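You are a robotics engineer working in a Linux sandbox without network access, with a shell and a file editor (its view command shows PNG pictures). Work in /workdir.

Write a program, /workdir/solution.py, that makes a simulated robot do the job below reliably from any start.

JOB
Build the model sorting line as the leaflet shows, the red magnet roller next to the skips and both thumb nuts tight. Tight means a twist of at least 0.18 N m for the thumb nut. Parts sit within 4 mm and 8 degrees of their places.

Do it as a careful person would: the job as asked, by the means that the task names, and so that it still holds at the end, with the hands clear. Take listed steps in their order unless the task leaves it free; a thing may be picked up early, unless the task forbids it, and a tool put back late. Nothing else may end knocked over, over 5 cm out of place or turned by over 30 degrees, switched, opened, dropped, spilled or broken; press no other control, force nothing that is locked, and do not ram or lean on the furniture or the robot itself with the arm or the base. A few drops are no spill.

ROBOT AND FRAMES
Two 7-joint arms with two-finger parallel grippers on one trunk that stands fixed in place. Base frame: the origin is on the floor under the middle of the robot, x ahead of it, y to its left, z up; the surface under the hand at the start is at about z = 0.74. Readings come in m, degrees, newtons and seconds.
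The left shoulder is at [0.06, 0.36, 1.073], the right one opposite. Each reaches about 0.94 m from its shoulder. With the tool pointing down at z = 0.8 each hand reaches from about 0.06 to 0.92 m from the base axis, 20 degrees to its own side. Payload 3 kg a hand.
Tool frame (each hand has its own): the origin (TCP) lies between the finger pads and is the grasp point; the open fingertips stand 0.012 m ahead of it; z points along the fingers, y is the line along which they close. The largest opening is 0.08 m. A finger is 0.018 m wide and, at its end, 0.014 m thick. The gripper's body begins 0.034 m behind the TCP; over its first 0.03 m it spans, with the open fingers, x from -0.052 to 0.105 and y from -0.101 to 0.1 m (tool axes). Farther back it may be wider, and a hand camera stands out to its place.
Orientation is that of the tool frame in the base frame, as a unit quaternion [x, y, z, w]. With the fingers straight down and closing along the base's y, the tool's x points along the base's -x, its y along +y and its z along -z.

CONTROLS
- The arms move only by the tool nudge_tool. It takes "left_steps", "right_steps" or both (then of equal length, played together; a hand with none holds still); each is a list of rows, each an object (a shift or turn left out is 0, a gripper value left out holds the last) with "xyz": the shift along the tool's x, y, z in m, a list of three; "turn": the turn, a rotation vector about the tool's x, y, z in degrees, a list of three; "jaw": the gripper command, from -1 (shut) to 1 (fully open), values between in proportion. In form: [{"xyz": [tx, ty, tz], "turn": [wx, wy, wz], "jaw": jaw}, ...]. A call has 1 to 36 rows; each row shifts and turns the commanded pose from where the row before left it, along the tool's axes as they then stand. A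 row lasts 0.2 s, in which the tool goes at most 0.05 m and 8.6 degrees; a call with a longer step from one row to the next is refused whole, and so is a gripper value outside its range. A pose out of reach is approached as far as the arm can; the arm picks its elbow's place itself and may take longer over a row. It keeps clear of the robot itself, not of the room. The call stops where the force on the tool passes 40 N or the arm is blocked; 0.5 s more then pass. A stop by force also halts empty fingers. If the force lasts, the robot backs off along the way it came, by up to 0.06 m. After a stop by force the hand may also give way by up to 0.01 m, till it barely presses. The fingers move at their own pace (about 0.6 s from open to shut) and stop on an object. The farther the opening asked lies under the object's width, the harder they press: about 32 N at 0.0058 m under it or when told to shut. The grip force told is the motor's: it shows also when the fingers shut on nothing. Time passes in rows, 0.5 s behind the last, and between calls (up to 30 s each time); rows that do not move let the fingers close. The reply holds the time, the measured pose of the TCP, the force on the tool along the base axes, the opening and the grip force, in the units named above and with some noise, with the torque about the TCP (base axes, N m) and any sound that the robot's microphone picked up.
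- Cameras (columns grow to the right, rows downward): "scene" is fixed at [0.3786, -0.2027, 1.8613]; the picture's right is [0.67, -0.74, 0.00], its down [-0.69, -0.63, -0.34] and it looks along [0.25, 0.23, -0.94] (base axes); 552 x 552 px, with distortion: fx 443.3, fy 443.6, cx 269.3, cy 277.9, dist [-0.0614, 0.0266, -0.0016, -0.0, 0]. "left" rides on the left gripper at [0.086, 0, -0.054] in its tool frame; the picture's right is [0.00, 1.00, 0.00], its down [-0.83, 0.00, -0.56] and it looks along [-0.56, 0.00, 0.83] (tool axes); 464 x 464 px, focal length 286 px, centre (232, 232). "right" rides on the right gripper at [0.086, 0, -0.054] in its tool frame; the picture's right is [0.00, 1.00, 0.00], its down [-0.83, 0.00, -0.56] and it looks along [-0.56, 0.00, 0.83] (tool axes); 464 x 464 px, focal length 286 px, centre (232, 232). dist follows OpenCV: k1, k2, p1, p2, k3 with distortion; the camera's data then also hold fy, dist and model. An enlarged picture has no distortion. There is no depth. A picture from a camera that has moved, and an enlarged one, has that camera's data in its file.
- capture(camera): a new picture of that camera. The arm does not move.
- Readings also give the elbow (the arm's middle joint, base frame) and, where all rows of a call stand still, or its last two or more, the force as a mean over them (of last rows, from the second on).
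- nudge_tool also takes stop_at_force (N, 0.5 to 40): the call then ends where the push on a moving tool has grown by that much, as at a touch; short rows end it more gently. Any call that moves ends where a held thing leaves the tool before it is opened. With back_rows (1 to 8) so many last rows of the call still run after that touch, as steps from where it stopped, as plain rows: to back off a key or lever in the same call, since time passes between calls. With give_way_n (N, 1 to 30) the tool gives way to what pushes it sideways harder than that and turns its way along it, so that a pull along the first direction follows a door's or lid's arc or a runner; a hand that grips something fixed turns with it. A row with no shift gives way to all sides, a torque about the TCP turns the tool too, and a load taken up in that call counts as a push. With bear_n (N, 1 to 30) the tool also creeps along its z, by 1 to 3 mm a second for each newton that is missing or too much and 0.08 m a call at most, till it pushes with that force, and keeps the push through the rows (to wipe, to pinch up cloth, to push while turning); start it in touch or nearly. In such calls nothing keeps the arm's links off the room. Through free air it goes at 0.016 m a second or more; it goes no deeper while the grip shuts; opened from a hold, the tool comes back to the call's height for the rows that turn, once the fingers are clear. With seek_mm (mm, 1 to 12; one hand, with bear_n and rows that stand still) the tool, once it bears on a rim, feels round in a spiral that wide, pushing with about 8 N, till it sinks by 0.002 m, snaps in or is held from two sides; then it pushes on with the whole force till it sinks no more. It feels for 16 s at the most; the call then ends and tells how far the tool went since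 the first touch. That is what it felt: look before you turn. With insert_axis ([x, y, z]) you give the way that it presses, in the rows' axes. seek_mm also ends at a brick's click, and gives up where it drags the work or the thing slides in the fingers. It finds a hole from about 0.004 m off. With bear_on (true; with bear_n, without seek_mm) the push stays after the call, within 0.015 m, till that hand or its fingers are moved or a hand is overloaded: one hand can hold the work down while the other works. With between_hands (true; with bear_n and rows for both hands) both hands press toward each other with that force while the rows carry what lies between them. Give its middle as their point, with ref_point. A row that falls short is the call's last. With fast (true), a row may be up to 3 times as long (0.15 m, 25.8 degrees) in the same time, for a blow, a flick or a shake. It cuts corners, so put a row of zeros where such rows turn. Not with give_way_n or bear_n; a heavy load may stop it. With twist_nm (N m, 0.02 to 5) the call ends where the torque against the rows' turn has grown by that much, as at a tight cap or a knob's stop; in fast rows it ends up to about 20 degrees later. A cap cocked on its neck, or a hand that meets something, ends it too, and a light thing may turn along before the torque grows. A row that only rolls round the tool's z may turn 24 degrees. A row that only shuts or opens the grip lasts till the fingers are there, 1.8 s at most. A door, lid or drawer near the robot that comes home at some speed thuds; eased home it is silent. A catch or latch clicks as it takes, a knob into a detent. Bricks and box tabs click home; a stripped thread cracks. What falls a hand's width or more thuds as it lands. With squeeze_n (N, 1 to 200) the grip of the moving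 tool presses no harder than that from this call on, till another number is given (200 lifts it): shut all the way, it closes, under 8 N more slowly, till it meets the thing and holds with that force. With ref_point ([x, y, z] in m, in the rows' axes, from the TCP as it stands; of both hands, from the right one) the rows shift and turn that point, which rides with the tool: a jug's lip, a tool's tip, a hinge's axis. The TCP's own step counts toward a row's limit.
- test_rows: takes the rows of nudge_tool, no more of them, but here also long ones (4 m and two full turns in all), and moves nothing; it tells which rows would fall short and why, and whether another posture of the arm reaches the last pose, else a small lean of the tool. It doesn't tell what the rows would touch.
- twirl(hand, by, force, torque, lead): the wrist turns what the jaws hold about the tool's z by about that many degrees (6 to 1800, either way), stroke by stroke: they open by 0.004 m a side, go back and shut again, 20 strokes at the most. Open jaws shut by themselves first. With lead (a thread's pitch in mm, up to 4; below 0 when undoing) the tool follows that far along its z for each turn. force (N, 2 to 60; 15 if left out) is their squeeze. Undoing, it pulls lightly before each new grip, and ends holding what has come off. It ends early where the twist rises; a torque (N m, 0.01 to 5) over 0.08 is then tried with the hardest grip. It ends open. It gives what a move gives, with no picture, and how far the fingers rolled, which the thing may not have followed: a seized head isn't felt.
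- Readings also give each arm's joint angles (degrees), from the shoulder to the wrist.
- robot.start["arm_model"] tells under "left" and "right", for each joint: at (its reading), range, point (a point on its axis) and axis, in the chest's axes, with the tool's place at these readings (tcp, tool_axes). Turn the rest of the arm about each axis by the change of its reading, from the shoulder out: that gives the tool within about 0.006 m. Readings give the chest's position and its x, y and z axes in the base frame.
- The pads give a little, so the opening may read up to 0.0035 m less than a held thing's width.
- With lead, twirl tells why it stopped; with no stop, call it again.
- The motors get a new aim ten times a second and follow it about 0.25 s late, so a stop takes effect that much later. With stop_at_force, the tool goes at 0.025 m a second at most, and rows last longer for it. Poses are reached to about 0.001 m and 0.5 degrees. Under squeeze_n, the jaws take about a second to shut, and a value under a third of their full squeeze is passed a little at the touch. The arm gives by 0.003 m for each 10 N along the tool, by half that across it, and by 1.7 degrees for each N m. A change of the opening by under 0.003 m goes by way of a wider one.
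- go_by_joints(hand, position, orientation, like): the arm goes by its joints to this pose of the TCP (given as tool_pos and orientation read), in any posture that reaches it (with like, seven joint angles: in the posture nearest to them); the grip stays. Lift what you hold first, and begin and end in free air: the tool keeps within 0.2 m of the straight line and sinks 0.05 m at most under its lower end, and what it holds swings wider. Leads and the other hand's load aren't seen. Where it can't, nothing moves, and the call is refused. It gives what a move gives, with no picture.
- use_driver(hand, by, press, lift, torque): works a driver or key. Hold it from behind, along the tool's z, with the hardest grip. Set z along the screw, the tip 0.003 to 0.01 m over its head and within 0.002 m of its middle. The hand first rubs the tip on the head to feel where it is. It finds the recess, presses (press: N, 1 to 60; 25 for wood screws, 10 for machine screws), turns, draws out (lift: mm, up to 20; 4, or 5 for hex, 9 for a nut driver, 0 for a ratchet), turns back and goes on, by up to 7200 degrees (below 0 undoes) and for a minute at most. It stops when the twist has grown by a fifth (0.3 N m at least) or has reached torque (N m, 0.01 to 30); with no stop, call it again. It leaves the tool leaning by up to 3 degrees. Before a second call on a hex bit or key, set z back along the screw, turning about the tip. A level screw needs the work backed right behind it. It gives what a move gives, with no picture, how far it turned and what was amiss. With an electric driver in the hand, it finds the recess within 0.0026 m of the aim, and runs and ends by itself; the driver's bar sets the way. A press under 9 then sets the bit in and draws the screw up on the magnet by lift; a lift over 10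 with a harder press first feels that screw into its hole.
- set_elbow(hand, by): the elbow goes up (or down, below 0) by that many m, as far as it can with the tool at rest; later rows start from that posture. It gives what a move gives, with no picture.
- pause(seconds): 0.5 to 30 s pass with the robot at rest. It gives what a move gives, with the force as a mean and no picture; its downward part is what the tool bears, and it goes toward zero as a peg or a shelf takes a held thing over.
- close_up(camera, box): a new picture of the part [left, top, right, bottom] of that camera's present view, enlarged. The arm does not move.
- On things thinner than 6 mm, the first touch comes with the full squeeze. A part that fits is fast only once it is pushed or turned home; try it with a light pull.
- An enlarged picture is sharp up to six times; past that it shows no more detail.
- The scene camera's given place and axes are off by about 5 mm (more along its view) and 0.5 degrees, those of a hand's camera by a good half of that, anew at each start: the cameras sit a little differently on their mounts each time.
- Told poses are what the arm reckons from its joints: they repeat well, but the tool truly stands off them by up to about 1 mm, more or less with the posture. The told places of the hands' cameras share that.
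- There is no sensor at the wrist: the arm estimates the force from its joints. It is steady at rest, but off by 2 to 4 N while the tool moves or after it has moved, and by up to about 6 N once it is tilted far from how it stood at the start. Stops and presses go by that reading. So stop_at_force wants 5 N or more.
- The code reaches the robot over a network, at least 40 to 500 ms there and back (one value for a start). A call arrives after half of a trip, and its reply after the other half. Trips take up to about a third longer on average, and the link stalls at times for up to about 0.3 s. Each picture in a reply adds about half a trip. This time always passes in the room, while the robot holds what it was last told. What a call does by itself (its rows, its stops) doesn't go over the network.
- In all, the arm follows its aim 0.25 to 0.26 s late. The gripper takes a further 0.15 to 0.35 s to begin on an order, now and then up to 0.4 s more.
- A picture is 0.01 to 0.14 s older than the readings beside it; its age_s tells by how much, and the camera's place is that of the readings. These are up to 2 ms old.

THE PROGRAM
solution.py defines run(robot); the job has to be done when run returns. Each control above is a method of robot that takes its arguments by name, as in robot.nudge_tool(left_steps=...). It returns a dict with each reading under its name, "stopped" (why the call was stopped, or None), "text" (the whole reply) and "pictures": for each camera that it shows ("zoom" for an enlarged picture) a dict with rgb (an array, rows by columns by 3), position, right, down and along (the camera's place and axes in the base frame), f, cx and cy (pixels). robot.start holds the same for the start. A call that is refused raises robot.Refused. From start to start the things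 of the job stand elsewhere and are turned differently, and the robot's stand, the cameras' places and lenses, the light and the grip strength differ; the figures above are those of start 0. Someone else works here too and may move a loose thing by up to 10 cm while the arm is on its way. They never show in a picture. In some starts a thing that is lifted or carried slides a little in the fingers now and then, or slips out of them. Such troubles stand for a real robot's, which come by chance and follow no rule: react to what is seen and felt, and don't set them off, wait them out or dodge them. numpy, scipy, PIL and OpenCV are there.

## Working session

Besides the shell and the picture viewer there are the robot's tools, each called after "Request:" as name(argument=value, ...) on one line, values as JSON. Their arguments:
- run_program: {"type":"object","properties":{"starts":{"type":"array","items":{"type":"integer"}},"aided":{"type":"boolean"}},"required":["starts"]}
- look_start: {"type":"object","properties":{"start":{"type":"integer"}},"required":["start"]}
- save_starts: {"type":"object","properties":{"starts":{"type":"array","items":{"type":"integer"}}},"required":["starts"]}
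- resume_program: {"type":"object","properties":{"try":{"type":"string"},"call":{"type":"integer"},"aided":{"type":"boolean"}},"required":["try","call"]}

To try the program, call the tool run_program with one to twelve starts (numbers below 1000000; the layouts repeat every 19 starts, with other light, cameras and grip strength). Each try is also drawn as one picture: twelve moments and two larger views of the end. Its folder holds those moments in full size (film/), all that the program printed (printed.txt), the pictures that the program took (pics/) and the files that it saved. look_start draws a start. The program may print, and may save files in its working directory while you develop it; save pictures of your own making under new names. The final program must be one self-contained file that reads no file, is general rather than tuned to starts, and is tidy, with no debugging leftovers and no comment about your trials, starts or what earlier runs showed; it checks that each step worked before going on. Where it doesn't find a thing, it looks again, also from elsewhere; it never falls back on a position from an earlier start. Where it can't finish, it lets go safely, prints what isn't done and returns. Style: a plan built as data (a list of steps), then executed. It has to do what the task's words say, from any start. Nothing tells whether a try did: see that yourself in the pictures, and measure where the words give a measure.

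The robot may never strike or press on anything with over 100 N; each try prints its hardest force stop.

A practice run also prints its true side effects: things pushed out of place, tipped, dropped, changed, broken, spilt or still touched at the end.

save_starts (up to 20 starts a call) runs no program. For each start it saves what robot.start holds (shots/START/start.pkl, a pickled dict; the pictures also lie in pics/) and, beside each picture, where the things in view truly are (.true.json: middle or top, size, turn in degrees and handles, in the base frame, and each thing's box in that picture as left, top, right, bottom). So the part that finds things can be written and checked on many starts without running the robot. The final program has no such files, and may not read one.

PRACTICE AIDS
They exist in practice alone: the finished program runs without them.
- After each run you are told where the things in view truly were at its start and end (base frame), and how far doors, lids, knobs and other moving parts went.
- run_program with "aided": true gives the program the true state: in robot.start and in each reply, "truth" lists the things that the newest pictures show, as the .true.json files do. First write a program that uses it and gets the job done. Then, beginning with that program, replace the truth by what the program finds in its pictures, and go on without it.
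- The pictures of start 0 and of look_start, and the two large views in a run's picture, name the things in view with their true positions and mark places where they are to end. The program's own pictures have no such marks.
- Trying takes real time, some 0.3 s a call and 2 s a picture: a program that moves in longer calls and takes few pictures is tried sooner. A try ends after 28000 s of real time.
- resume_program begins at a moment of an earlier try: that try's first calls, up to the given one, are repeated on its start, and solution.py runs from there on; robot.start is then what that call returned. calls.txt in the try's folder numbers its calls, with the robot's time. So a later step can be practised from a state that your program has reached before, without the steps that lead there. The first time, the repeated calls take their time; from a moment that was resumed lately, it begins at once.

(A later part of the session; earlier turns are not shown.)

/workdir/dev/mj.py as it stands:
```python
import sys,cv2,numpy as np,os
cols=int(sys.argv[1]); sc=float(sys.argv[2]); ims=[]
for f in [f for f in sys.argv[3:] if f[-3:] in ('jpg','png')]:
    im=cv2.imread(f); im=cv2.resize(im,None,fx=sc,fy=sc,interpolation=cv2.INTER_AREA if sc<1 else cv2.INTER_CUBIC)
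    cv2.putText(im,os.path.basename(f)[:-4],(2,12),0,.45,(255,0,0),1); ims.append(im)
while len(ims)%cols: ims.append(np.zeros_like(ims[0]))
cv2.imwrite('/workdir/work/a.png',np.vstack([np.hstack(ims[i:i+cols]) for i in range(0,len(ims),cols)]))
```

View /workdir/work/end044.png

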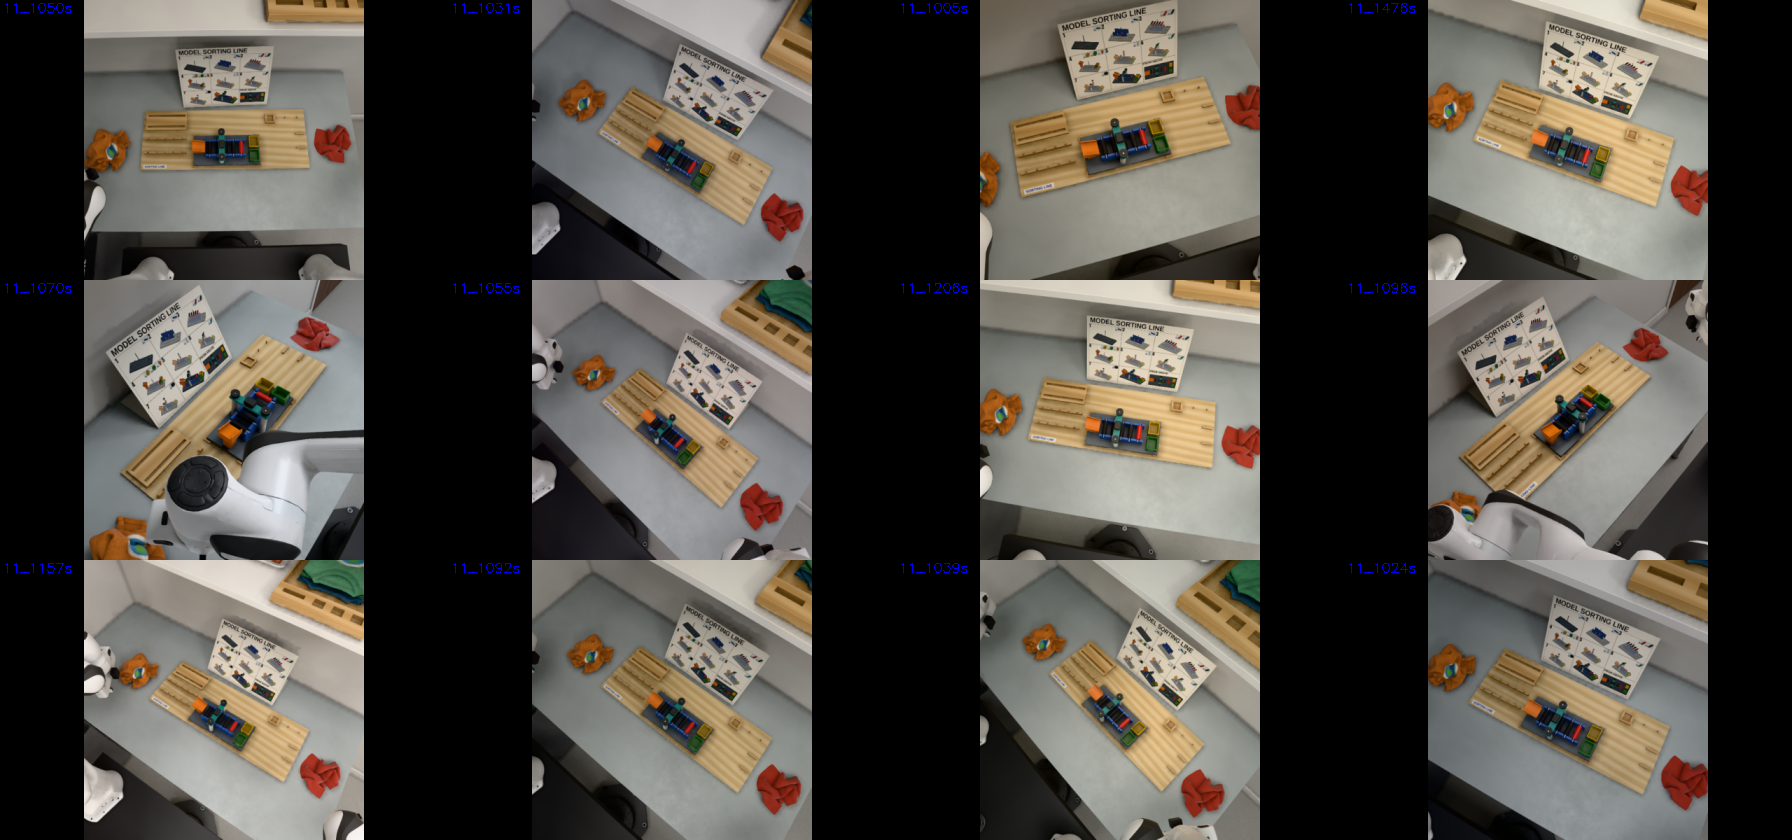

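View /workdir/runs/044_start275/film.png

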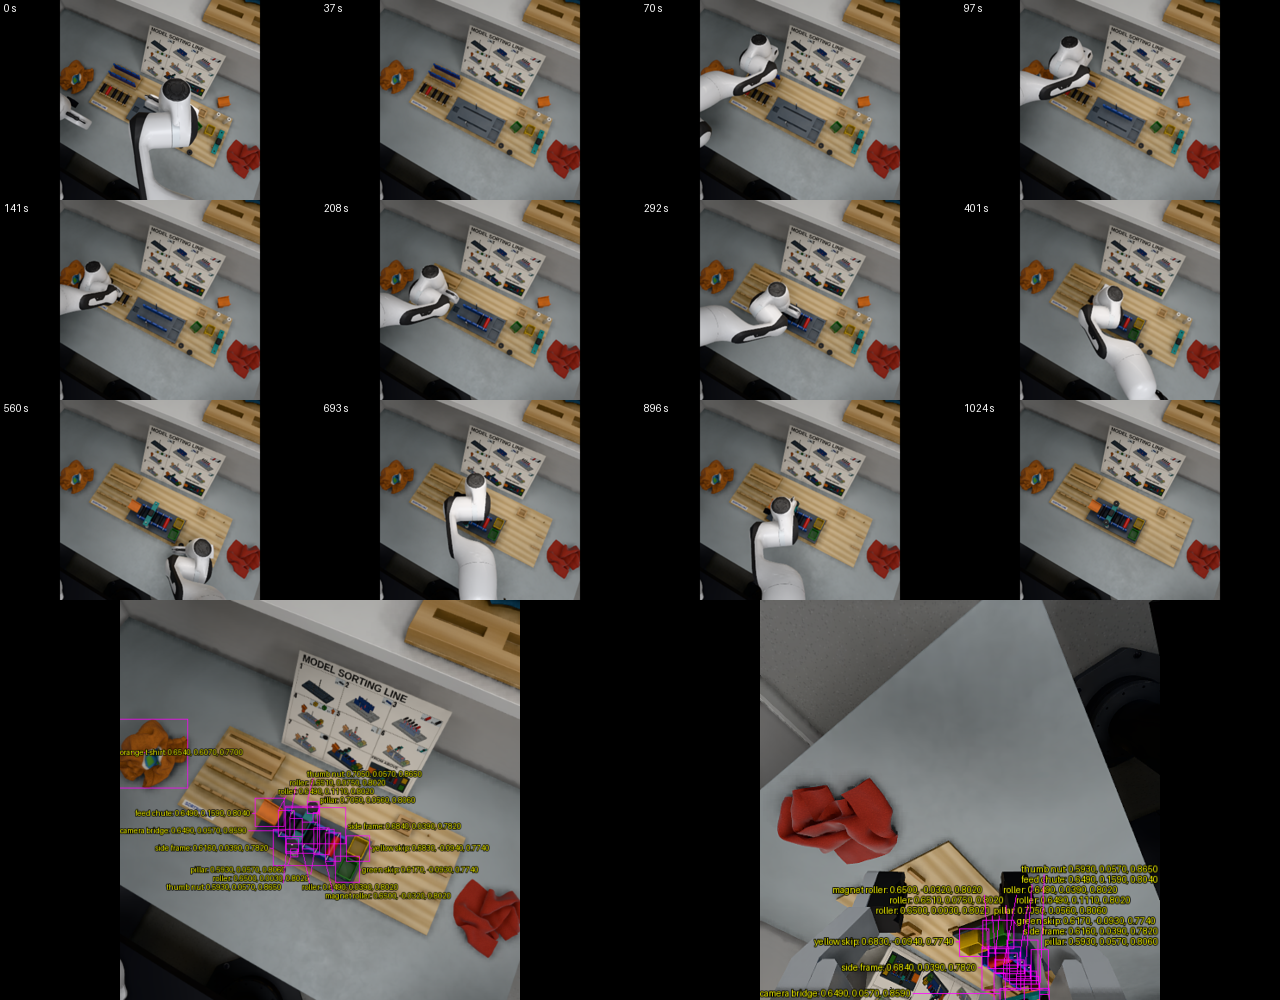

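```bash
cd /workdir && cat dev/hooks.py | head -90; sed -n 835,975p solution.py
```

```text
# ======== development hooks (not part of the final program) ========
import pickle, time, traceback, os
np.set_printoptions(precision=2, suppress=True, linewidth=200)
DEV = dict(n=0, t0=time.time(), truth=None, save=True, time=0)
def tw(T):
    t = to_twist(T); return np.r_[t[:3] * 1e3, np.degrees(t[3:])].round(2)
def log(*a):
    with open('log.txt', 'a') as f: print(f'[{DEV["n"]}]', *a, file=f)
def wrap(obj, name):
    def deco(f):
        old = getattr(obj, name)
        setattr(obj, name, lambda *a, **k: f(old, *a, **k))
    return deco
@wrap(View, '__init__')
def _(old, s, picture, arm, gain):
    old(s, picture, arm, gain); s.rgb = np.asarray(picture['rgb']); s.pic = picture; s.opening = arm.opening; s.gain = gain
def overlay(view, items, others=()):
    im = view.rgb[:, :, ::-1].copy()
    for shape, place in items:
        e = Edges(shape, place, view, [o for o in others if o[1] is not place])
        if not len(e.points): continue
        e.search(place, 0.7 * MM); m = e.misses(place)
        for (u, v), t, mm, ps in zip(view.project(moved(place, e.points))[0], e.trust, m, e.pixel_size):
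            c = (0, 255, 0) if t > 0.3 and abs(mm) < ps + 0.25 * MM else ((0, 0, 255) if t <= 0.3 else (255, 0, 255))
            cv2.circle(im, (int(round(u * 4)), int(round(v * 4))), 4, c, -1, shift=2)
    return im[::-1, ::-1].copy()
def snap(tag, view, items, others=()):
    os.makedirs('dbg', exist_ok=True); DEV['k'] = DEV.get('k', 0) + 1
    name = f'dbg/{DEV["k"]:03d}_{DEV["n"]}_{tag}'
    cv2.imwrite(name + '.jpg', overlay(view, items, others), [cv2.IMWRITE_JPEG_QUALITY, 88])
    return name
def dump(name, view, **extra):
    pickle.dump(dict(pic={k: view.pic[k] for k in ('rgb', 'f', 'cx', 'cy')}, tool=view.tool, opening=view.opening, gain=view.gain, mount=view.arm.mount, **extra), open(name + '.pkl', 'wb'))
def state(bench):
    return dict(base=bench.base, leaflet=[p for _, p in bench.leaflet], built=[(p.kind.name, p.seat) for p in bench.built], loose=[(t.kind.name, t.place, t.doubted) for t in bench.loose])
class Counting:
    def __init__(s, robot): s._r = robot; s.start = robot.start; s.Refused = robot.Refused
    def __getattr__(s, name):
        f = getattr(s._r, name)
        def g(**k):
            DEV['n'] += 1
            if DEV['n'] > DEV.get('cap', 750): raise KeyboardInterrupt('cap')
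            r = f(**k); DEV['reply'] = r; DEV['time'] = r.get('time_s', DEV.get('time'))
            if r.get('truth'): DEV['truth'] = r['truth']
            txt = r.get('text', '')
            stops = [l for l in txt.splitlines() if l.startswith('stops so far')]
            new_stop = stops and stops != DEV.get('stops'); DEV['stops'] = stops or DEV.get('stops')
            if new_stop: log('  FORCE STOP', [fr.name + ':' + str(fr.lineno) for fr in traceback.extract_stack()[-14:-1] if fr.name not in ('_', '<lambda>')], r.get('left_wrist_force'), r.get('right_wrist_force'))
            if name in ('twirl',) or new_stop or 'sound' in txt.lower() or 'heard' in txt.lower():
                log('  reply', name, {a: b for a, b in k.items() if 'steps' not in a}, '|', r.get('stopped'), '|', ' '.join(l for l in txt.splitlines() if not l.startswith(('left_', 'right_', 'chest', 'time_s')))[:400])
            return r
        return g
LAST = {}
_fit = fit_shape
def fit_shape(shape, place, views, firm, others=(), *a, **k):
    f = _fit(shape, place, views, firm, others, *a, **k); LAST.update(fit=f, views=views, shape=shape, others=others, start=place); return f
@wrap(Arm, 'calibrate')
def _(old, s, view, base):
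    b = old(s, view, base); log(s.name, 'mount', tw(inverse(NOMINAL_MOUNT) @ s.mount), 'base', tw(b.place), round(b.support, 2)); snap('calib', view, [(BASE, b.place)]); return b
@wrap(Bench, 'scan')
def _(old, s, arm):
    before = {id(t): t.doubted for t in s.loose}; st = state(s); t0 = time.process_time(); n0 = DEV['n']
    v = old(s, arm)
    ch = [('+' if id(t) not in before else '?') + f'{t.kind.name} {moved(inverse(s.base), t.middle) * 1e3} tilt {angle_between(t.place[:3, 2], Z):.0f}' for t in s.loose if before.get(id(t)) != t.doubted]
    if ch or DEV['n'] - n0 > 1:
        log('scan', arm.name, f'{time.process_time() - t0:.1f}s {DEV["n"] - n0} pics', '; '.join(ch))
        dump(snap('scan', v, [(t.kind.shape, t.place) for t in s.loose], s.in_sight()), v, state=st)
    return v
@wrap(Bench, 'make_out')
def _(old, s, view, guesses):
    before = list(s.loose); n0 = DEV['n']; st = state(s); others = s.in_sight(); old(s, view, guesses)
    new = [t for t in s.loose if t not in before]
    if DEV['n'] > n0:
        v = LAST['views'][0]
        dump(snap('found' if new else 'reject', v, [(t.kind.shape, t.place) for t in new] or [(LAST['shape'], LAST['fit'].place)], others), v, state=st, guesses=[(k.name, p) for k, p in guesses])
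@wrap(Bench, 'examine')
def _(old, s, arm, thing):
    p = thing.place; LAST.clear()
    DEV['examining'] = True
    try: return old(s, arm, thing)
    finally: DEV['examining'] = False
@wrap(Arm, 'measure_held')
def _(old, s, view, others):
    g = s.held.grasp.tool; kind = s.held.kind
    try: old(s, view, others)
    finally:
        v = LAST['views'][0]; (shape, place), = s.load()
        f = _fit(shape, place, [v], firmness(.001, .001), others, (0.5,))
        log('held', kind.name, 'change(tool)', tw(inverse(s.held.grasp.tool) @ g), 'support', round(f.support, 2), 'opening', s.opening)

        self.tool = pose(reading("tool_pos") + self.offset, Rotation.from_quat(reading("orientation")).as_matrix())
        self.opening, self.joints = reading("opening"), [float(angle) for angle in reading("joint angles")]
        self.cramped = self.cramped or max(map(abs, self.joints[0:5:2])) > WOUND
        self.force, self.torque = np.array(reading("wrist_force")), np.array(reading("torque"))

    def call(self, control, **arguments):
        try:
            reply = getattr(self.robot, control)(**arguments)
        except self.robot.Refused as refusal:
            raise Setback(f"{control} was refused: {refusal}") from refusal
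        self.read(reply)
        return reply

    def load(self, tool=None):
        """The held part as a placed shape, with the tool at a pose or where it is."""
        tool = self.tool if tool is None else tool
        return [(self.held.kind.shape, tool @ inverse(self.held.grasp.tool))] if self.held else []

    def bulk(self, tool=None, opening=None):
        """The gripper and what it holds, as placed shapes."""
        tool = self.tool if tool is None else tool
        return gripper(tool, opening or self.opening) + self.load(tool)

    def loss(self, how):
        """Notes where the held part was last, and returns the setback of having lost it."""
        (_, place), = self.load()
        self.held, self.lost = None, (self.held.kind, place)
        return Setback(f"the {self.lost[0].name} {how}")

    # -- reach ----------------------------------------------------------------

    def posture(self, tool):
        """Reach to spare (m), the wrist's roll and the wrist's bearing from the shoulder (degrees) at a pose."""
        to_shoulder = self.shoulder - moved(tool, -Z * self.tool_length)
        x, y, z = to_shoulder @ tool[:3, :3]
        spare = self.stretch - np.hypot(np.hypot(x, y) - self.wrist_offset, z)
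        roll = self.roll_middle + wrapped(-self.roll_sign * np.degrees(np.arctan2(y, x)) - self.roll_middle)
        return spare, roll, np.degrees(np.arctan2(-to_shoulder[1], -to_shoulder[0]))

    def strain(self, tool):
        """0 for an easy pose, more for an awkward one, infinite for one out of reach."""
        spare, roll, _ = self.posture(tool)
        to_stop = self.roll_span - abs(roll - self.roll_middle)
        if not 3 * MM < spare < FOLDED or to_stop < 10 or tool[1, 3] * self.side < -ACROSS:
            return np.inf
        return 1.5 * ramp(spare, 18 * MM, 0) + ramp(to_stop, 35, 10) + abs(roll) / 900

    def sweep(self, start, goal):
        """Poses from start to goal along a straight line, turning the way that the wrist can."""
        swings = [aligning(-Z, tool[:3, 2]) for tool in (start, goal)]
        levelled = [inverse(swing) @ tool @ DOWN for swing, tool in zip(swings, (start, goal))]
        yaws = [np.degrees(np.arctan2(tool[1, 0], tool[0, 0])) for tool in levelled]
        _, roll, bearing = np.subtract(self.posture(goal), (0, self.joints[6], self.posture(start)[2]))
        rough = bearing - self.roll_sign * roll
        yaw = rough + wrapped(yaws[1] - yaws[0] - rough)
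        swings = [to_twist(swing) for swing in swings]
        offset = goal[:3, 3] - start[:3, 3]
        turning = abs(yaw) + angle_between(start[:3, 2], goal[:3, 2])
        count = 1 + int(max(np.linalg.norm(offset) / 0.029, turning / 8.3))
        return [pose(start[:3, 3] + offset * part) @ from_twist(swings[0] + (swings[1] - swings[0]) * part)
                @ turn(Z, yaws[0] + yaw * part) @ DOWN for part in np.arange(1, count + 1) / count]

    # -- motion ---------------------------------------------------------------

    def nudge(self, rows, **limits):
        """Runs the rows, and says why they were stopped, if they were."""
        for first in range(0, len(rows), 36):
            reply = self.call("nudge_tool", **{f"{self.name}_steps": rows[first:first + 36]}, **limits)
            if self.held and self.opening < max(self.held.grasp.width - 6 * MM, self.held.grasp.width / 3):
                raise self.loss("slipped out of the fingers")
            if reply["stopped"]:
                return reply["stopped"]
        return None

    def glide(self, poses, step=30, opening=None, **limits):
        """Goes through the poses in rows of at most step mm, and says why it was stopped, if it was."""
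        rows, here = [], self.tool
        for goal in poses:
            distance, angle = gap(here, goal)
            count = 1 + int(max(distance / (step * MM), angle / min(8.4, step)))
            start, twist = here, to_twist(inverse(here) @ goal)
            for part in np.arange(1, count + 1) / count:
                there = start @ from_twist(twist * part)
                row, here = to_twist(inverse(here) @ there), there
                rows.append({"xyz": row[:3].tolist(), "turn": np.degrees(row[3:]).tolist()})
        if opening is not None:
            rows[0]["jaw"] = jaw(opening)
        return self.nudge([*rows, {}], **limits)

    def move(self, poses, within=2.0, step=30, opening=None):
        """Goes through free air, and corrects the last pose until it is met within so many mm."""
        for _ in range(3):
            stopped = self.glide(poses, step, opening)
            if stopped:
                raise Setback(f"the {self.name} arm was stopped: {stopped}")
            poses, opening = poses[-1:], None
            distance, angle = gap(self.tool, poses[0])
            if distance < within * MM and angle < within:
                return
        if distance > max(within, 5) * MM or angle > 4:
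            self.cramped = True
            raise Setback(f"the {self.name} arm does not reach its pose")

    def unwind(self, goal):
        """Rises to the height of a goal, and goes there by the joints, into an easy posture."""
        risen = pose(Z * max(0.0, goal[2, 3] - self.tool[2, 3])) @ self.tool
        self.glide([risen, pose(X * min(0.0, goal[0, 3] + 0.1 - risen[0, 3])) @ risen])
        self.cramped = False
        self.call("go_by_joints", hand=self.name, position=(goal[:3, 3] - self.offset).tolist(),
                  orientation=Rotation.from_matrix(goal[:3, :3]).as_quat().tolist(),
                  like=self.easy_joints or self.joints)

    def set_jaws(self, opening, **limits):
        self.nudge([{"jaw": jaw(opening)}, {}], **limits)

    def grip(self, tool, opening, width):
        """Comes down to a pose from above it, and shuts the fingers on something so wide."""
        back, high = way_out(tool)
        self.move([high], within=3, opening=opening)
        blocked = self.glide([back], step=8, stop_at_force=12)
        if not blocked:
            self.move([tool @ shift(z=-17)], within=1.2)
        if blocked or self.glide([tool], step=4, stop_at_force=9):
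            self.glide([high] if blocked else [back, high])
            raise Setback("the fingers met something on their way down")
        self.set_jaws(0, give_way_n=12)
        if not -4.5 * MM < self.opening - width < 2.5 * MM or self.opening < MM:
            self.let_go(opening)
            raise Setback("the fingers did not close on the part")

    def let_go(self, opening):
        """Opens the fingers and draws them clear."""
        self.held = None
        self.set_jaws(opening)
        back, high = way_out(self.tool)
        self.glide([back], step=8)
        self.move([high], within=5)

    def press(self, force, **search):
        """Bears straight down with a force."""
```

```bash
cd /workdir && ls runs/044_start257/film; ls runs/044_start257/pics | grep png | wc -l; ls runs/044_start257/pics | grep png | awk -F_ '{print $1"_"$2}' | tr '\n' ' ' | cut -c1-3000
```

```text
00_0s.png
01_47s.png
02_84s.png
03_143s.png
04_234s.png
05_327s.png
06_501s.png
07_656s.png
08_807s.png
09_998s.png
10_1211s.png
11_1476s.png
227
000_left.png 000_right.png 000_scene.png 004_right.png 005_zoom.png 006_zoom.png 007_zoom.png 008_zoom.png 013_left.png 014_zoom.png 015_zoom.png 016_zoom.png 017_zoom.png 021_left.png 023_left.png 024_zoom.png 026_zoom.png 027_zoom.png 028_zoom.png 029_zoom.png 031_zoom.png 032_zoom.png 033_zoom.png 037_right.png 038_zoom.png 040_zoom.png 042_zoom.png 043_zoom.png 044_zoom.png 045_zoom.png 048_right.png 049_zoom.png 050_zoom.png 055_left.png 064_left.png 067_left.png 075_left.png 078_left.png 087_left.png 090_left.png 098_left.png 101_left.png 102_zoom.png 110_left.png 111_zoom.png 114_left.png 115_zoom.png 116_zoom.png 124_left.png 125_zoom.png 128_left.png 129_zoom.png 137_left.png 138_zoom.png 140_left.png 141_zoom.png 142_zoom.png 150_left.png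 151_zoom.png 154_left.png 155_zoom.png 163_left.png 164_zoom.png 166_left.png 167_zoom.png 168_zoom.png 176_left.png 177_zoom.png 179_left.png 180_zoom.png 188_left.png 189_zoom.png 192_left.png 193_zoom.png 194_zoom.png 201_left.png 202_zoom.png 205_left.png 206_zoom.png 213_left.png 214_zoom.png 217_left.png 218_zoom.png 219_zoom.png 226_left.png 227_zoom.png 231_right.png 232_zoom.png 239_right.png 240_zoom.png 243_right.png 244_zoom.png 245_zoom.png 252_right.png 253_zoom.png 256_right.png 257_zoom.png 258_zoom.png 260_right.png 261_zoom.png 269_right.png 270_zoom.png 272_right.png 273_zoom.png 275_left.png 276_zoom.png 287_right.png 288_zoom.png 290_left.png 291_zoom.png 310_left.png 311_zoom.png 313_left.png 314_zoom.png 322_left.png 323_zoom.png 325_left.png 326_zoom.png 328_right.png 329_zoom.png 340_left.png 341_zoom.png 343_right.png 344_zoom.png 359_left.png 360_zoom.png 364_right.png 365_zoom.png 367_right.png 368_zoom.png 372_left.png 373_zoom.png 380_left.png 381_zoom.png 383_left.png 384_zoom.png 386_right.png 387_zoom.png 397_left.png 398_zoom.png 400_right.png 401_zoom.png 417_left.png 418_zoom.png 423_right.png 424_zoom.png 435_right.png 436_zoom.png 439_left.png 440_zoom.png 448_left.png 449_zoom.png 451_left.png 452_zoom.png 453_zoom.png 460_left.png 461_zoom.png 464_right.png 465_zoom.png 468_right.png 469_zoom.png 476_right.png 477_zoom.png 486_right.png 487_zoom.png 491_left.png 492_zoom.png 499_left.png 500_zoom.png 502_left.png 503_zoom.png 504_zoom.png 511_left.png 512_zoom.png 516_right.png 517_zoom.png 524_right.png 525_zoom.png 527_right.png 528_zoom.png 529_zoom.png 538_right.png 539_zoom.png 541_right.png 542_zoom.png 550_right.png 551_zoom.png 553_right.png 554_zoom.png 555_zoom.png 568_right.png 569_zoom.png 572_right.png 573_zoom.png 580_right.png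 582_right.png 583_zoom.png 595_right.png 596_zoom.png 598_right.png 599_zoom.png 607_right.png 608_zoom.png 610_right.png 611_zoom.png 612_zoom.png 619_right.png 620_zoom.png 622_right.png 623_zoom.png 630_right.png 631_zoom.png 633_right.png 634_zoom.png 635_zoom.png 642_right.png 643_zoom.png 646_right.png 647_right.png 648_zoom.png 664_right.png 665_zoom.png 667_right.png 668_right.png 669_zoom.png 686_right.png 687_zoom.p
```

```bash
cd /workdir && P=runs/044_start257/pics; python3 dev/mj.py 5 0.75 $P/256_right.png $P/257_zoom.png $P/269_right.png $P/270_zoom.png $P/273_zoom.png $P/275_left.png $P/276_zoom.png $P/288_zoom.png $P/291_zoom.png $P/311_zoom.png $P/323_zoom.png $P/341_zoom.png $P/360_zoom.png $P/381_zoom.png $P/398_zoom.png $P/418_zoom.png $P/436_zoom.png $P/449_zoom.png $P/461_zoom.png $P/465_zoom.png; sed -n 90,200p dev/hooks.py; ls dev
```

```text
        log('held', kind.name, 'change(tool)', tw(inverse(s.held.grasp.tool) @ g), 'support', round(f.support, 2), 'opening', s.opening)
        dump(snap('held', v, [(shape, place)], others), v, grasp=g, kind=kind.name, state=state(DEV['job'].bench))
@wrap(Bench, 'refit_base')
def _(old, s, views, others=()):
    b = s.base
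    try: return old(s, views, others)
    finally:
        log('base', tw(inverse(s.first_base) @ LAST['fit'].place), 'support', round(LAST['fit'].support, 2))
        for v in {id(v): v for v in views}.values(): dump(snap('base', v, [(LAST['shape'], LAST['fit'].place)], LAST['others']), v, state=state(s), first=s.first_base, before=b, held=v.arm.held and (v.arm.held.kind.name, v.arm.held.grasp.tool))
@wrap(Bench, 'sight')
def _(old, s, view, kind, starts, thing=None):
    f = old(s, view, kind, starts, thing); v = LAST['views'][0]; tag = 'examine' if DEV.get('examining') else 'sight'
    log(tag, kind.name, 'off', (moved(f.place, kind.shape.centre) - moved(starts[0], kind.shape.centre)) * 1e3, round(kind.off_seat(f.place, starts[0])[1], 1), 'support', round(f.support, 2))
    dump(snap(tag, v, [(kind.shape, f.place)], s.in_sight(thing)), v, state=state(s), starts=starts, place=starts[0], kind=kind.name)
    return f
@wrap(Arm, 'press')
def _(old, s, force, **k):
    t = s.tool; r = old(s, force, **k); log('  press', k, (s.tool[:3, 3] - t[:3, 3]) * 1e3, s.force, (r or '')[30:70]); return r
@wrap(Arm, 'glide')
def _(old, s, poses, step=30, opening=None, **limits):
    f0 = s.force; r = old(s, poses, step, opening, **limits)
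    if limits or DEV.get('verbose'): log('  glide off', (s.tool[:3, 3] - poses[-1][:3, 3]) * 1e3, tw(s.tool @ inverse(poses[-1]))[3:], 'dF', s.force - f0, (r or '')[:17])
    return r
@wrap(Arm, 'move')
def _(old, s, poses, within=2.0, *a, **k):
    n0 = DEV['n']; old(s, poses, within, *a, **k)
    if within <= 1: log('  move', DEV['n'] - n0, 'calls off', (s.tool[:3, 3] - poses[-1][:3, 3]) * 1e3, tw(s.tool @ inverse(poses[-1]))[3:])
@wrap(Job, '__init__')
def _(old, s, robot):
    DEV['job'] = s; old(s, Counting(robot))
@wrap(Job, 'take')
def _(old, s, move):
    arm, thing, grasp, cost = move
    log('TAKE', arm.name, thing.kind.name, moved(inverse(s.bench.base), thing.middle) * 1e3, 'grasp', grasp.tool[:3, 3] * 1e3, 'x', grasp.tool[:3, 0], 'z', grasp.tool[:3, 2], f'cost {cost:.1f} cpu {time.process_time():.0f} real {time.time() - DEV["t0"]:.0f} sim {DEV["time"]}')
    return old(s, move)
_sb = Setback.__init__
def _init(s, *a): log('SETBACK', *a); Exception.__init__(s, *a)
Setback.__init__ = _init
_run = run
def run(robot):
    try: (globals().get('dev_run') or _run)(robot)
    except (Exception, KeyboardInterrupt): log(traceback.format_exc()[-900:])
    log('END', 'todo', len(DEV['job'].todo) if 'job' in DEV else '', 'sim', DEV.get('time'), f'cpu {time.process_time():.0f} real {time.time() - DEV["t0"]:.0f}')
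@wrap(Arm, 'set_jaws')
def _(old, s, opening, **limits):
    t = s.tool; old(s, opening, **limits)
    if limits: log('  shut moved', tw(inverse(t) @ s.tool), 'F', s.force, 'opening', s.opening)
@wrap(Bench, 'find_leaflet')
def _(old, s, view):
    r = old(s, view); log('leaflet y', round((inverse(s.base) @ s.leaflet[0][1])[1, 3] * 1e3)); dump(snap('leaflet', view, []), view, state=state(s)); return r
@wrap(Arm, 'unwind')
def _(old, s, goal):
    log('UNWIND', s.name, s.joints, s.tool[:3, 3]); old(s, goal); log('  unwound', s.joints, s.tool[:3, 3] - goal[:3, 3], s.opening)
@wrap(Arm, 'read')
def _(old, s, reply):
    was = s.cramped; old(s, reply); m = DEV.setdefault('jmax', {}); m[s.name] = np.maximum(m.get(s.name, 0), np.abs(s.joints))
    if s.cramped and not was: log('  cramped', s.name, s.joints, s.tool[:3, 3], s.tool[:3, 2])
_run2 = run
def run(robot):
    _run2(robot); log('JMAX', DEV.get('jmax'))
ba.py
ba1.py
ba2.py
ba3.py
ba4.py
ba5.py
col.py
drop.py
dv.py
e1.py
e2.py
e3.py
e4.py
ed.py
fr.py
ho.py
hooks.py
hv.py
m0.py
mj.py
mkdata.py
mkfr.py
mkstates.py
mont.py
ortho.py
r_data.py
r_survey.py
r_twist.py
r_x.py
t_a.py
t_b2.py
t_base.py
t_cal2.py
t_calib.py
t_case.py
t_conf.py
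t_cov.py
t_dbg.py
t_det.py
t_drag.py
t_dry.py
t_gain.py
t_gain2.py
t_job.py
t_leaf.py
t_on.py
t_plan.py
t_re.py
t_rim.py
t_scan.py
t_show.py
t_sk.py
t_top.py
t_white.py
t_why.py
t_x.py
x1.py
xlib.py
```

View /workdir/work/a.png

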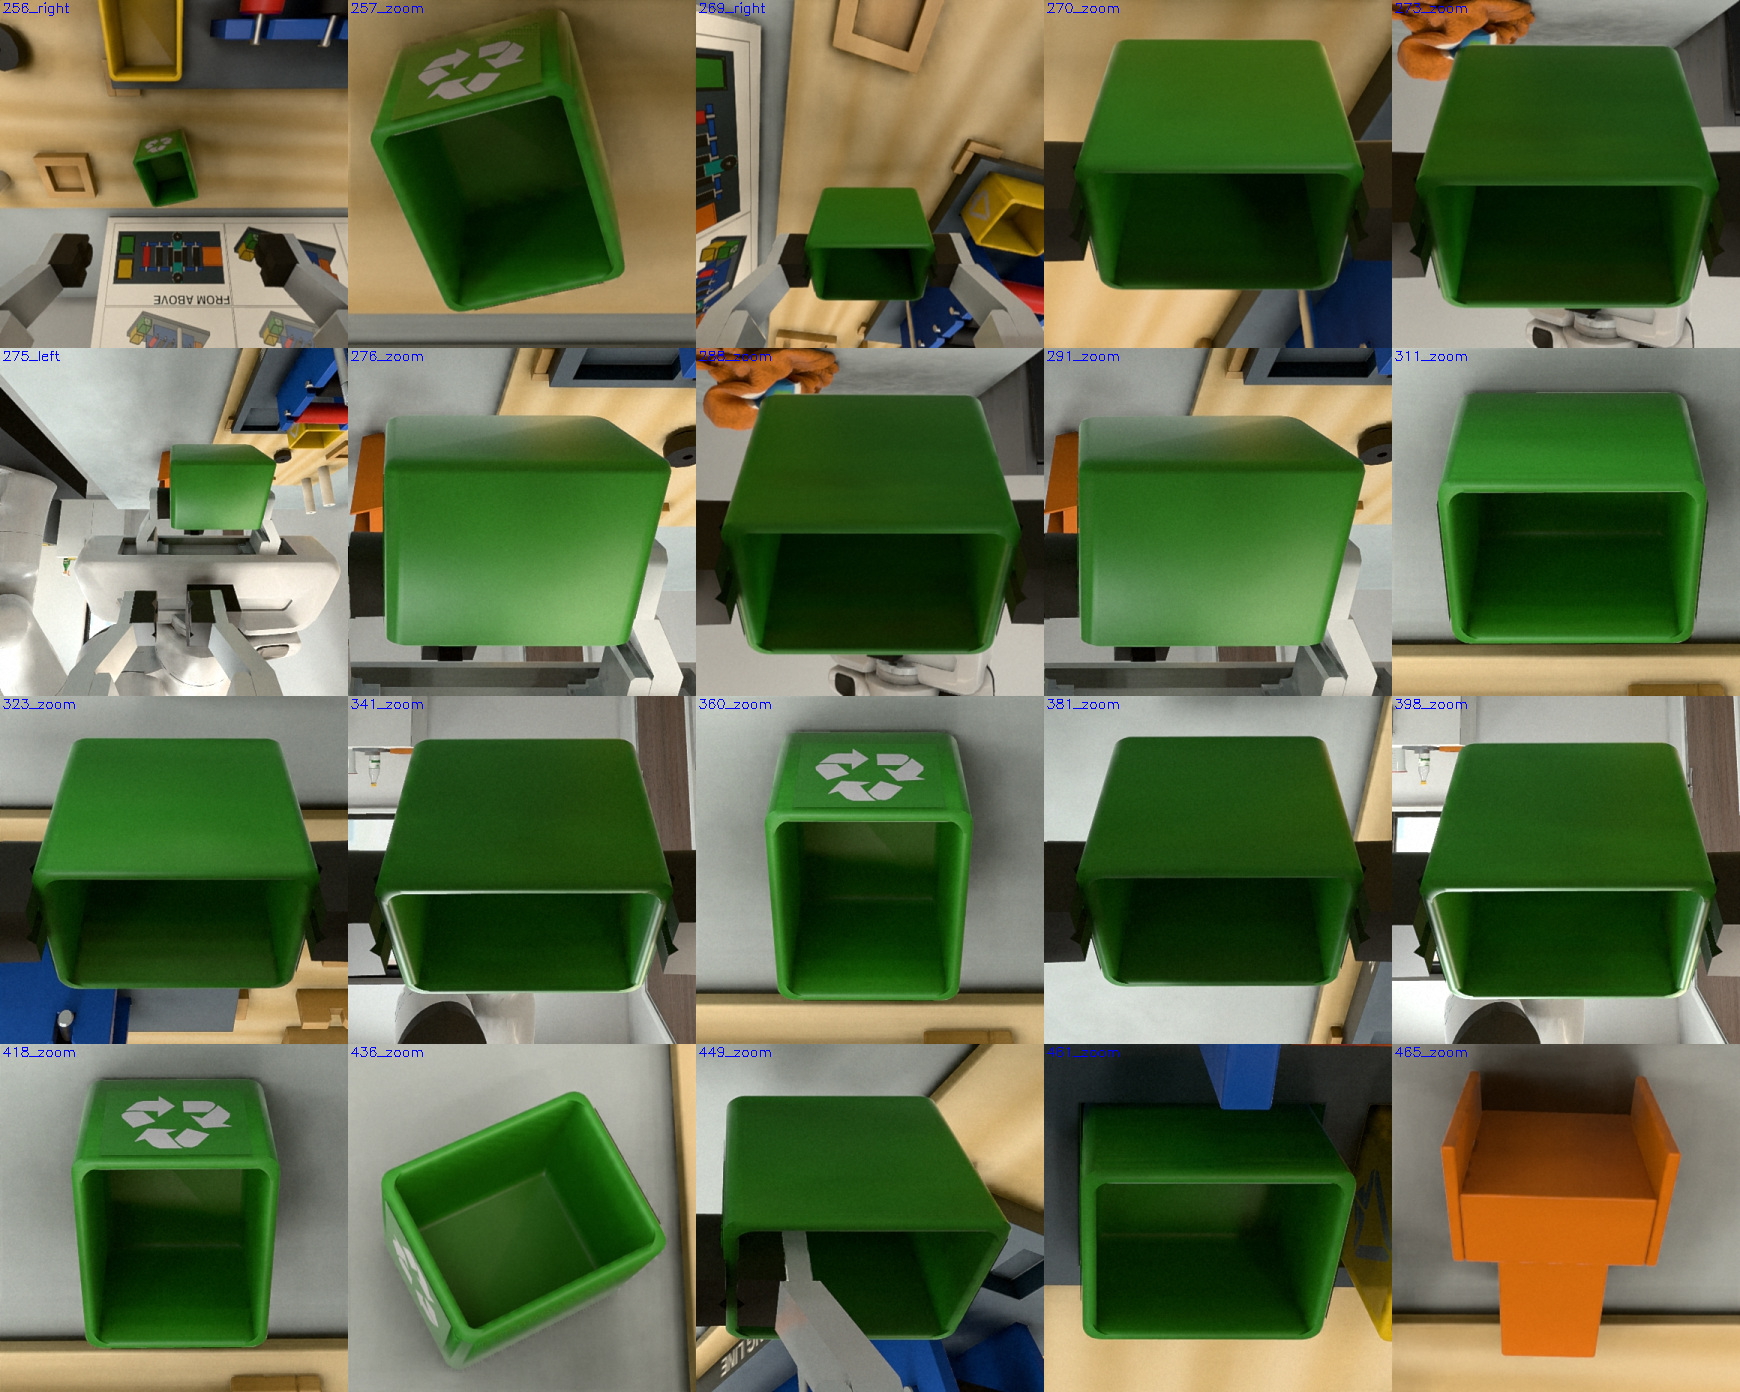

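```bash
cd /workdir; for d in runs/03[57]_*; do s=${d##*start}; echo "$d layout $((s%19)): $(cat $d/printed.txt | tr '\n' '|' | cut -c1-250)"; done; grep -n "\.grip(" solution.py; grep -n "def " solution.py | sed -n '/def take/,$p'
```

```text
runs/035_start153 layout 1: Setback: the feed chute was in the way|Setback: the pillar slipped out of the fingers|Setback: the pillar slipped out of the fingers|Setback: the camera bridge slipped out of the fingers|Setback: the camera bridge could not go in as it was held|
runs/035_start154 layout 2: Setback: the pillar was in the way|
runs/035_start156 layout 4: 
runs/035_start158 layout 6: 
runs/035_start160 layout 8: Setback: the feed chute was in the way|
runs/035_start161 layout 9: 
runs/035_start163 layout 11: Setback: the fingers did not close on the part|Setback: the thumb nut is not where it was|
runs/035_start164 layout 12: Setback: the thumb nut slipped out of the fingers|
runs/035_start165 layout 13: Setback: the camera bridge is not where it was|
runs/035_start167 layout 15: 
runs/035_start168 layout 16: Setback: the green skip is not where it was|
runs/035_start170 layout 18: Setback: the pillar was in the way|
runs/037_start212 layout 3: Setback: the camera bridge does not go in|
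runs/037_start214 layout 5: 
runs/037_start216 layout 7: Setback: the side frame slipped out of the fingers|Setback: the side frame is not where it was|
runs/037_start219 layout 10: Setback: no feed chute can be taken as it was seen to lie|Setback: the feed chute could not go in as it was held|
runs/037_start223 layout 14: 
runs/037_start226 layout 17: 
runs/037_start228 layout 0: 
runs/037_start229 layout 1: Setback: the feed chute was in the way|
runs/037_start232 layout 4: Setback: the yellow skip is not where it was|Setback: the pillar does not go in|
runs/037_start236 layout 8: Setback: the feed chute was in the way|Setback: the camera bridge slipped out of the fingers|
runs/037_start240 layout 12: 
runs/037_start244 layout 16: 
1844:            arm.grip(stance.tool, stance.opening, grasp.width)
1883:            taker.grip(place @ plan.grasp.tool, plan.taker_opening, plan.grasp.width)
1987:        arm.grip(grip_at(above), opening, grasp.width)
1751:    def take_stock(self, kind):
1770:    def choose(self, step):
1784:            def plan(*gone):
1802:    def make_room(self, thing, step):
1814:    def drag(self, thing):
1827:    def take(self, move):
1850:    def put_down(self, arm, upright=False):
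1860:    def lower_here(self, arm):
1865:    def release(self, arm, opening):
1870:    def hand_over(self, giver, seat):
1890:    def seating(self, arm, step, swing=180):
1900:    def aim(self, arm, step):
1912:    def lower(self, arm, step, stance):
1914:        def above_seat():
1918:        def target(height):
1937:    def confirm(self, arm, step, thing):
1939:        def seated():
1951:    def fit(self, step):
1966:    def tighten(self, step):
1968:        def height():
1976:        def grip_at(mm):
2000:    def work(self):
2014:    def note_losses(self, step):
2027:    def finish(self):
2038:def run(robot):
```

```bash
cd /workdir && sed -n 1640,1850p solution.py; sed -n 255,312p runs/044_start257/calls.txt | tr '\n' ';'
```

```text
    """The job cannot be finished."""


class Job:
    def __init__(self, robot):
        self.arms = [Arm(robot, "right"), Arm(robot, "left")]
        self.bench, self.level = Bench(), 0.748
        self.todo, self.not_found = list(PLAN), 0
        self.setbacks, self.tried = [], []  # those of the present step, and the grasps tried in it
        self.patience = 0  # at how many setbacks the held part is put down, to be gripped anew

    def arm_for(self, point):
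        return self.arms[int(point[1] > self.bench.base[1, 3] + 0.05)]

    def other(self, arm):
        return self.arms[arm is self.arms[0]]

    def holder(self):
        return next((arm for arm in self.arms if arm.held), None)

    # -- getting about --------------------------------------------------------

    def go(self, arm, goal, opening=None, within=4):
        bench = self.bench.under(self.other(arm).bulk())
        arm.move(free_way(bench, arm, goal, max(arm.opening, opening or 0)), within, opening=opening)

    def travel(self, arm, goal, opening=None, within=4):
        self.park(self.other(arm))
        if arm.cramped:
            arm.unwind(lifted(self.rest(arm), 60))
        self.go(arm, goal, opening, within)

    def rest(self, arm):
        return pose((0.42, arm.side * 0.53, self.level + 0.26)) @ turn(Z, -arm.side * 55) @ DOWN

    def park(self, arm):
        if gap(arm.tool, self.rest(arm))[0] > 0.07:
            self.go(arm, self.rest(arm), within=10)
        arm.easy_joints = arm.easy_joints or arm.joints

    def face(self, arm, point, distance, pitch, yaw):
        """Points an open hand's camera at a point, at another slant if the reach demands it; says if it could."""
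        for slant in (0, 12, 24, 36, -12, -24):
            tool = viewpoint(point, distance, pitch - slant, yaw)
            crowded = Obstacles(self.bench.standing()).clearance(gripper(tool, WIDEST), 25 * MM) < 25 * MM
            if arm.strain(tool) < 1 and not crowded:
                with contextlib.suppress(Setback):
                    self.travel(arm, tool, WIDEST, within=10)
                    return True
        return False

    # -- finding things -------------------------------------------------------

    def get_bearings(self):
        """Calibrates each camera on the base, makes the two arms agree on where that is, and finds the leaflet."""
        first, second = self.arms
        if not self.find_base(first):
            raise Impasse("the base was not found")
        base = self.bench.base
        if not self.find_base(second):
            raise Impasse("the second camera did not find the base")
        second.offset = base[:3, 3] - self.bench.base[:3, 3]
        second.call("pause", seconds=0.5)
        self.bench.base = self.bench.first_base = base
        for arm in (second, first):
            if self.face(arm, moved(base, LEAFLET_FACE), 0.46, -30, 0):
                return self.bench.find_leaflet(arm.look())
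        raise Impasse("the leaflet could not be looked at")

    def find_base(self, arm):
        """Looks for the base from one spot after another, and says whether it was found."""
        bench, mount = self.bench, arm.mount
        for spot in ([] if bench.base is None else [bench.base[:2, 3]]) + FIRST_LOOKS:
            for _ in range(2):
                view = self.face(arm, (*spot, self.level), 0.31, 8, 0) and arm.look(balance=True)
                rough = bench.find_base(view, self.level) if view else None
                if rough is None:
                    break
                if np.linalg.norm(rough[:2, 3] - spot) < 0.075:
                    fit = arm.calibrate(view, rough)
                    if fit.support > 0.83:
                        bench.base = bench.first_base = fit.place
                        self.level = moved(fit.place, Z * BOARD_TOP * MM)[2]
                        return True
                    arm.mount = mount
                spot = rough[:2, 3]
        return False

    def survey(self, kinds, angles):
        """Looks from one spot after another, first where a part was last, until none of the kinds is lacking."""
        bench = self.bench
        for pitch, yaw in angles:
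            last = [thing.middle for thing in bench.loose if thing.doubted and thing.kind in kinds]
            for point in last + [moved(bench.base, np.array([x, y, 0]) * MM) for x, y in SURVEY_SPOTS]:
                if not any(bench.lacking(kind) for kind in kinds):
                    return
                arm = self.arm_for(point)
                if self.face(arm, np.r_[point[:2], self.level + 0.015], 0.3, pitch, yaw):
                    bench.scan(arm)

    def look_closer(self, thing):
        """Examines a part, from straight above if others would hide it."""
        def cover(view):
            eye = moved(viewpoint(thing.middle, *view, 0), NOMINAL_MOUNT[:3, 3])
            corners = moved(thing.place, thing.kind.shape.corners)
            return round(3 * hidden(eye, corners, self.bench.in_sight(thing)).mean())

        arm, views = self.arm_for(thing.middle), sorted(itertools.product((0.2, 0.26), (0, 30)), key=cover)
        if thing in self.bench.loose and any(self.face(arm, thing.middle, *view, 0) for view in views):
            self.bench.examine(arm, thing)

    def take_stock(self, kind):
        """Looks for all that has gone missing, and at length for a kind of which none is at hand."""
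        bench = self.bench
        for thing in [thing for thing in bench.loose if thing.doubted]:
            self.look_closer(thing)
        if sum(map(bench.lacking, KIT)) > self.not_found:
            self.survey(KIT, SURVEY_ANGLES[:1])
        for angle in SURVEY_ANGLES[::-1]:
            if not bench.at_hand(kind):
                bench.elusive = kind
                self.survey([kind], [angle])
        bench.elusive = None
        bench.loose = [thing for thing in bench.loose if not thing.doubted]
        self.not_found = sum(map(bench.lacking, KIT))
        if not bench.at_hand(kind):
            raise Impasse(f"no {kind.name} is to be found")

    # -- taking ---------------------------------------------------------------

    def choose(self, step):
        """The move that serves a step best. Where another part hinders it, that one is dealt with first."""
        bench, seat = self.bench, self.bench.base @ step.seat
        in_way = bench.in_way(step.kind, seat)
        things = [thing for thing in in_way if thing.kind is step.kind][:1] or bench.at_hand(step.kind)
        for thing in in_way:
            if thing not in things:
                if not self.make_room(thing, step):
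                    self.drag(thing)
                raise Setback(f"the {thing.kind.name} lies where the {step.kind.name} goes")
        spots = [seat[:3, 3]] + [thing.middle for thing in things]
        near = {np.linalg.norm(other.middle - spots, axis=1).min(): other for other in bench.without(*things).loose}
        near = [near[distance] for distance in sorted(near) if distance < 0.16]
        for planner in (best_move, roundabout) if self.setbacks else (best_move,):
            def plan(*gone):
                return planner(self.arms, bench.without(*gone), things, seat, self.tried)

            move = plan()
            if move is None or (move.cost > AWKWARD and planner is best_move):
                for other in hindrances(plan, near, move.cost - 2 if move else np.inf):
                    if self.make_room(other, step):
                        raise Setback(f"the {other.kind.name} was in the way")
            if move:
                return move
        stuck = f"no {step.kind.name} can be taken as it was seen to lie"
        if stuck not in self.setbacks:
            for thing in things:
                self.look_closer(thing)
        elif not any(map(self.drag, things)) and not any(self.make_room(other, step) for other in near):
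            raise Impasse(stuck)
        raise Setback(stuck)

    def make_room(self, thing, step):
        """Puts a part's own step first, if that belongs to the same stage, or the part aside; says if either can be."""
        for other in self.todo:
            if other.kind is thing.kind is not step.kind and other.stage == step.stage and len(self.setbacks) < 3:
                self.todo.insert(0, self.todo.pop(self.todo.index(other)))
                return True
        for move in ways_to_take(self.arms, self.bench, thing, self.tried):
            if spare_stance(self.bench, move.arm, Held(thing.kind, move.grasp), [Z, thing.place[2, :3]], margin=3):
                self.take(move)
                return self.put_down(move.arm)
        return False

    def drag(self, thing):
        """Draws a part into the open under the fingertips; says whether there was room for that."""
        plan = best_drag(self.arms, self.bench, thing)
        if plan:
            arm, tool, step = plan
            self.travel(arm, lifted(tool, 15), opening=0, within=2)
            arm.glide([lifted(tool, -6)], step=3, stop_at_force=6)
            arm.press(8)
            arm.glide([pose(step) @ arm.tool], step=3, bear_n=8)
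            thing.place, thing.doubted = pose(step) @ thing.place, True
            arm.move([lifted(arm.tool, 50)], within=5)
        return plan is not None

    def take(self, move):
        (arm, thing, grasp, _), bench, kind = move, self.bench, move.thing.kind
        self.tried.append(grasp)
        for looks in range(4):
            stance = Site(bench, kind, thing.place, thing, margin=2).stance(arm, grasp)
            if stance is None:
                raise Setback(f"there is no room to take the {kind.name}")
            distance, angle = gap(arm.tool, way_out(stance.tool)[1])
            if looks and distance < 12 * MM and angle < 12:
                break
            with bench.venture(stance.tool):
                self.travel(arm, way_out(stance.tool)[1], stance.opening)
            if not bench.examine(arm, thing):
                raise Setback(f"the {kind.name} is not where it was")
        else:
            raise Setback(f"the {kind.name} is seen in a new place at each look")
        with bench.venture(stance.tool):
            arm.grip(stance.tool, stance.opening, grasp.width)
        bench.loose.remove(thing)
        arm.held, self.patience = Held(kind, grasp), len(self.setbacks) + 2
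        arm.glide([lifted(arm.tool, mm) for mm in (3, 7, 12, 20, 35, 50)])
        arm.measure_held(arm.look(), bench.in_sight())

    def put_down(self, arm, upright=False):
255 430.0 s nudge_tool;256 431.0 s nudge_tool;257 432.3 s nudge_tool;258 433.7 s nudge_tool;259 438.6 s nudge_tool;260 444.1 s nudge_tool;261 445.1 s nudge_tool;262 447.9 s nudge_tool;263 449.3 s nudge_tool;264 450.7 s nudge_tool;265 451.9 s nudge_tool;266 458.4 s nudge_tool;267 463.6 s nudge_tool;268 463.7 s capture;269 464.8 s close_up;270 469.6 s nudge_tool;271 469.8 s capture;272 470.8 s close_up;273 472.0 s nudge_tool;274 474.8 s nudge_tool;275 475.8 s nudge_tool;276 477.6 s nudge_tool;277 479.6 s nudge_tool;278 481.6 s nudge_tool;279 481.7 s capture;280 482.1 s close_up;281 488.6 s nudge_tool;282 488.8 s capture;283 489.1 s close_up;284 496.8 s nudge_tool;285 496.9 s capture;286 497.3 s close_up;287 498.4 s nudge_tool;288 501.2 s nudge_tool;289 502.2 s nudge_tool;290 503.3 s nudge_tool;291 504.6 s nudge_tool;292 506.0 s nudge_tool;293 511.9 s nudge_tool;294 513.0 s nudge_tool;295 514.0 s nudge_tool;296 514.1 s capture;297 514.5 s close_up;298 521.4 s nudge_tool;299 521.5 s capture;300 521.9 s close_up;301 523.0 s nudge_tool;302 525.8 s nudge_tool;303 526.8 s nudge_tool;304 528.3 s nudge_tool;305 529.7 s nudge_tool;306 535.0 s nudge_tool;307 538.1 s nudge_tool;308 539.1 s nudge_tool;309 541.7 s nudge_tool;310 543.1 s nudge_tool;311 544.5 s nudge_tool;312 545.7 s nudge_tool;
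```

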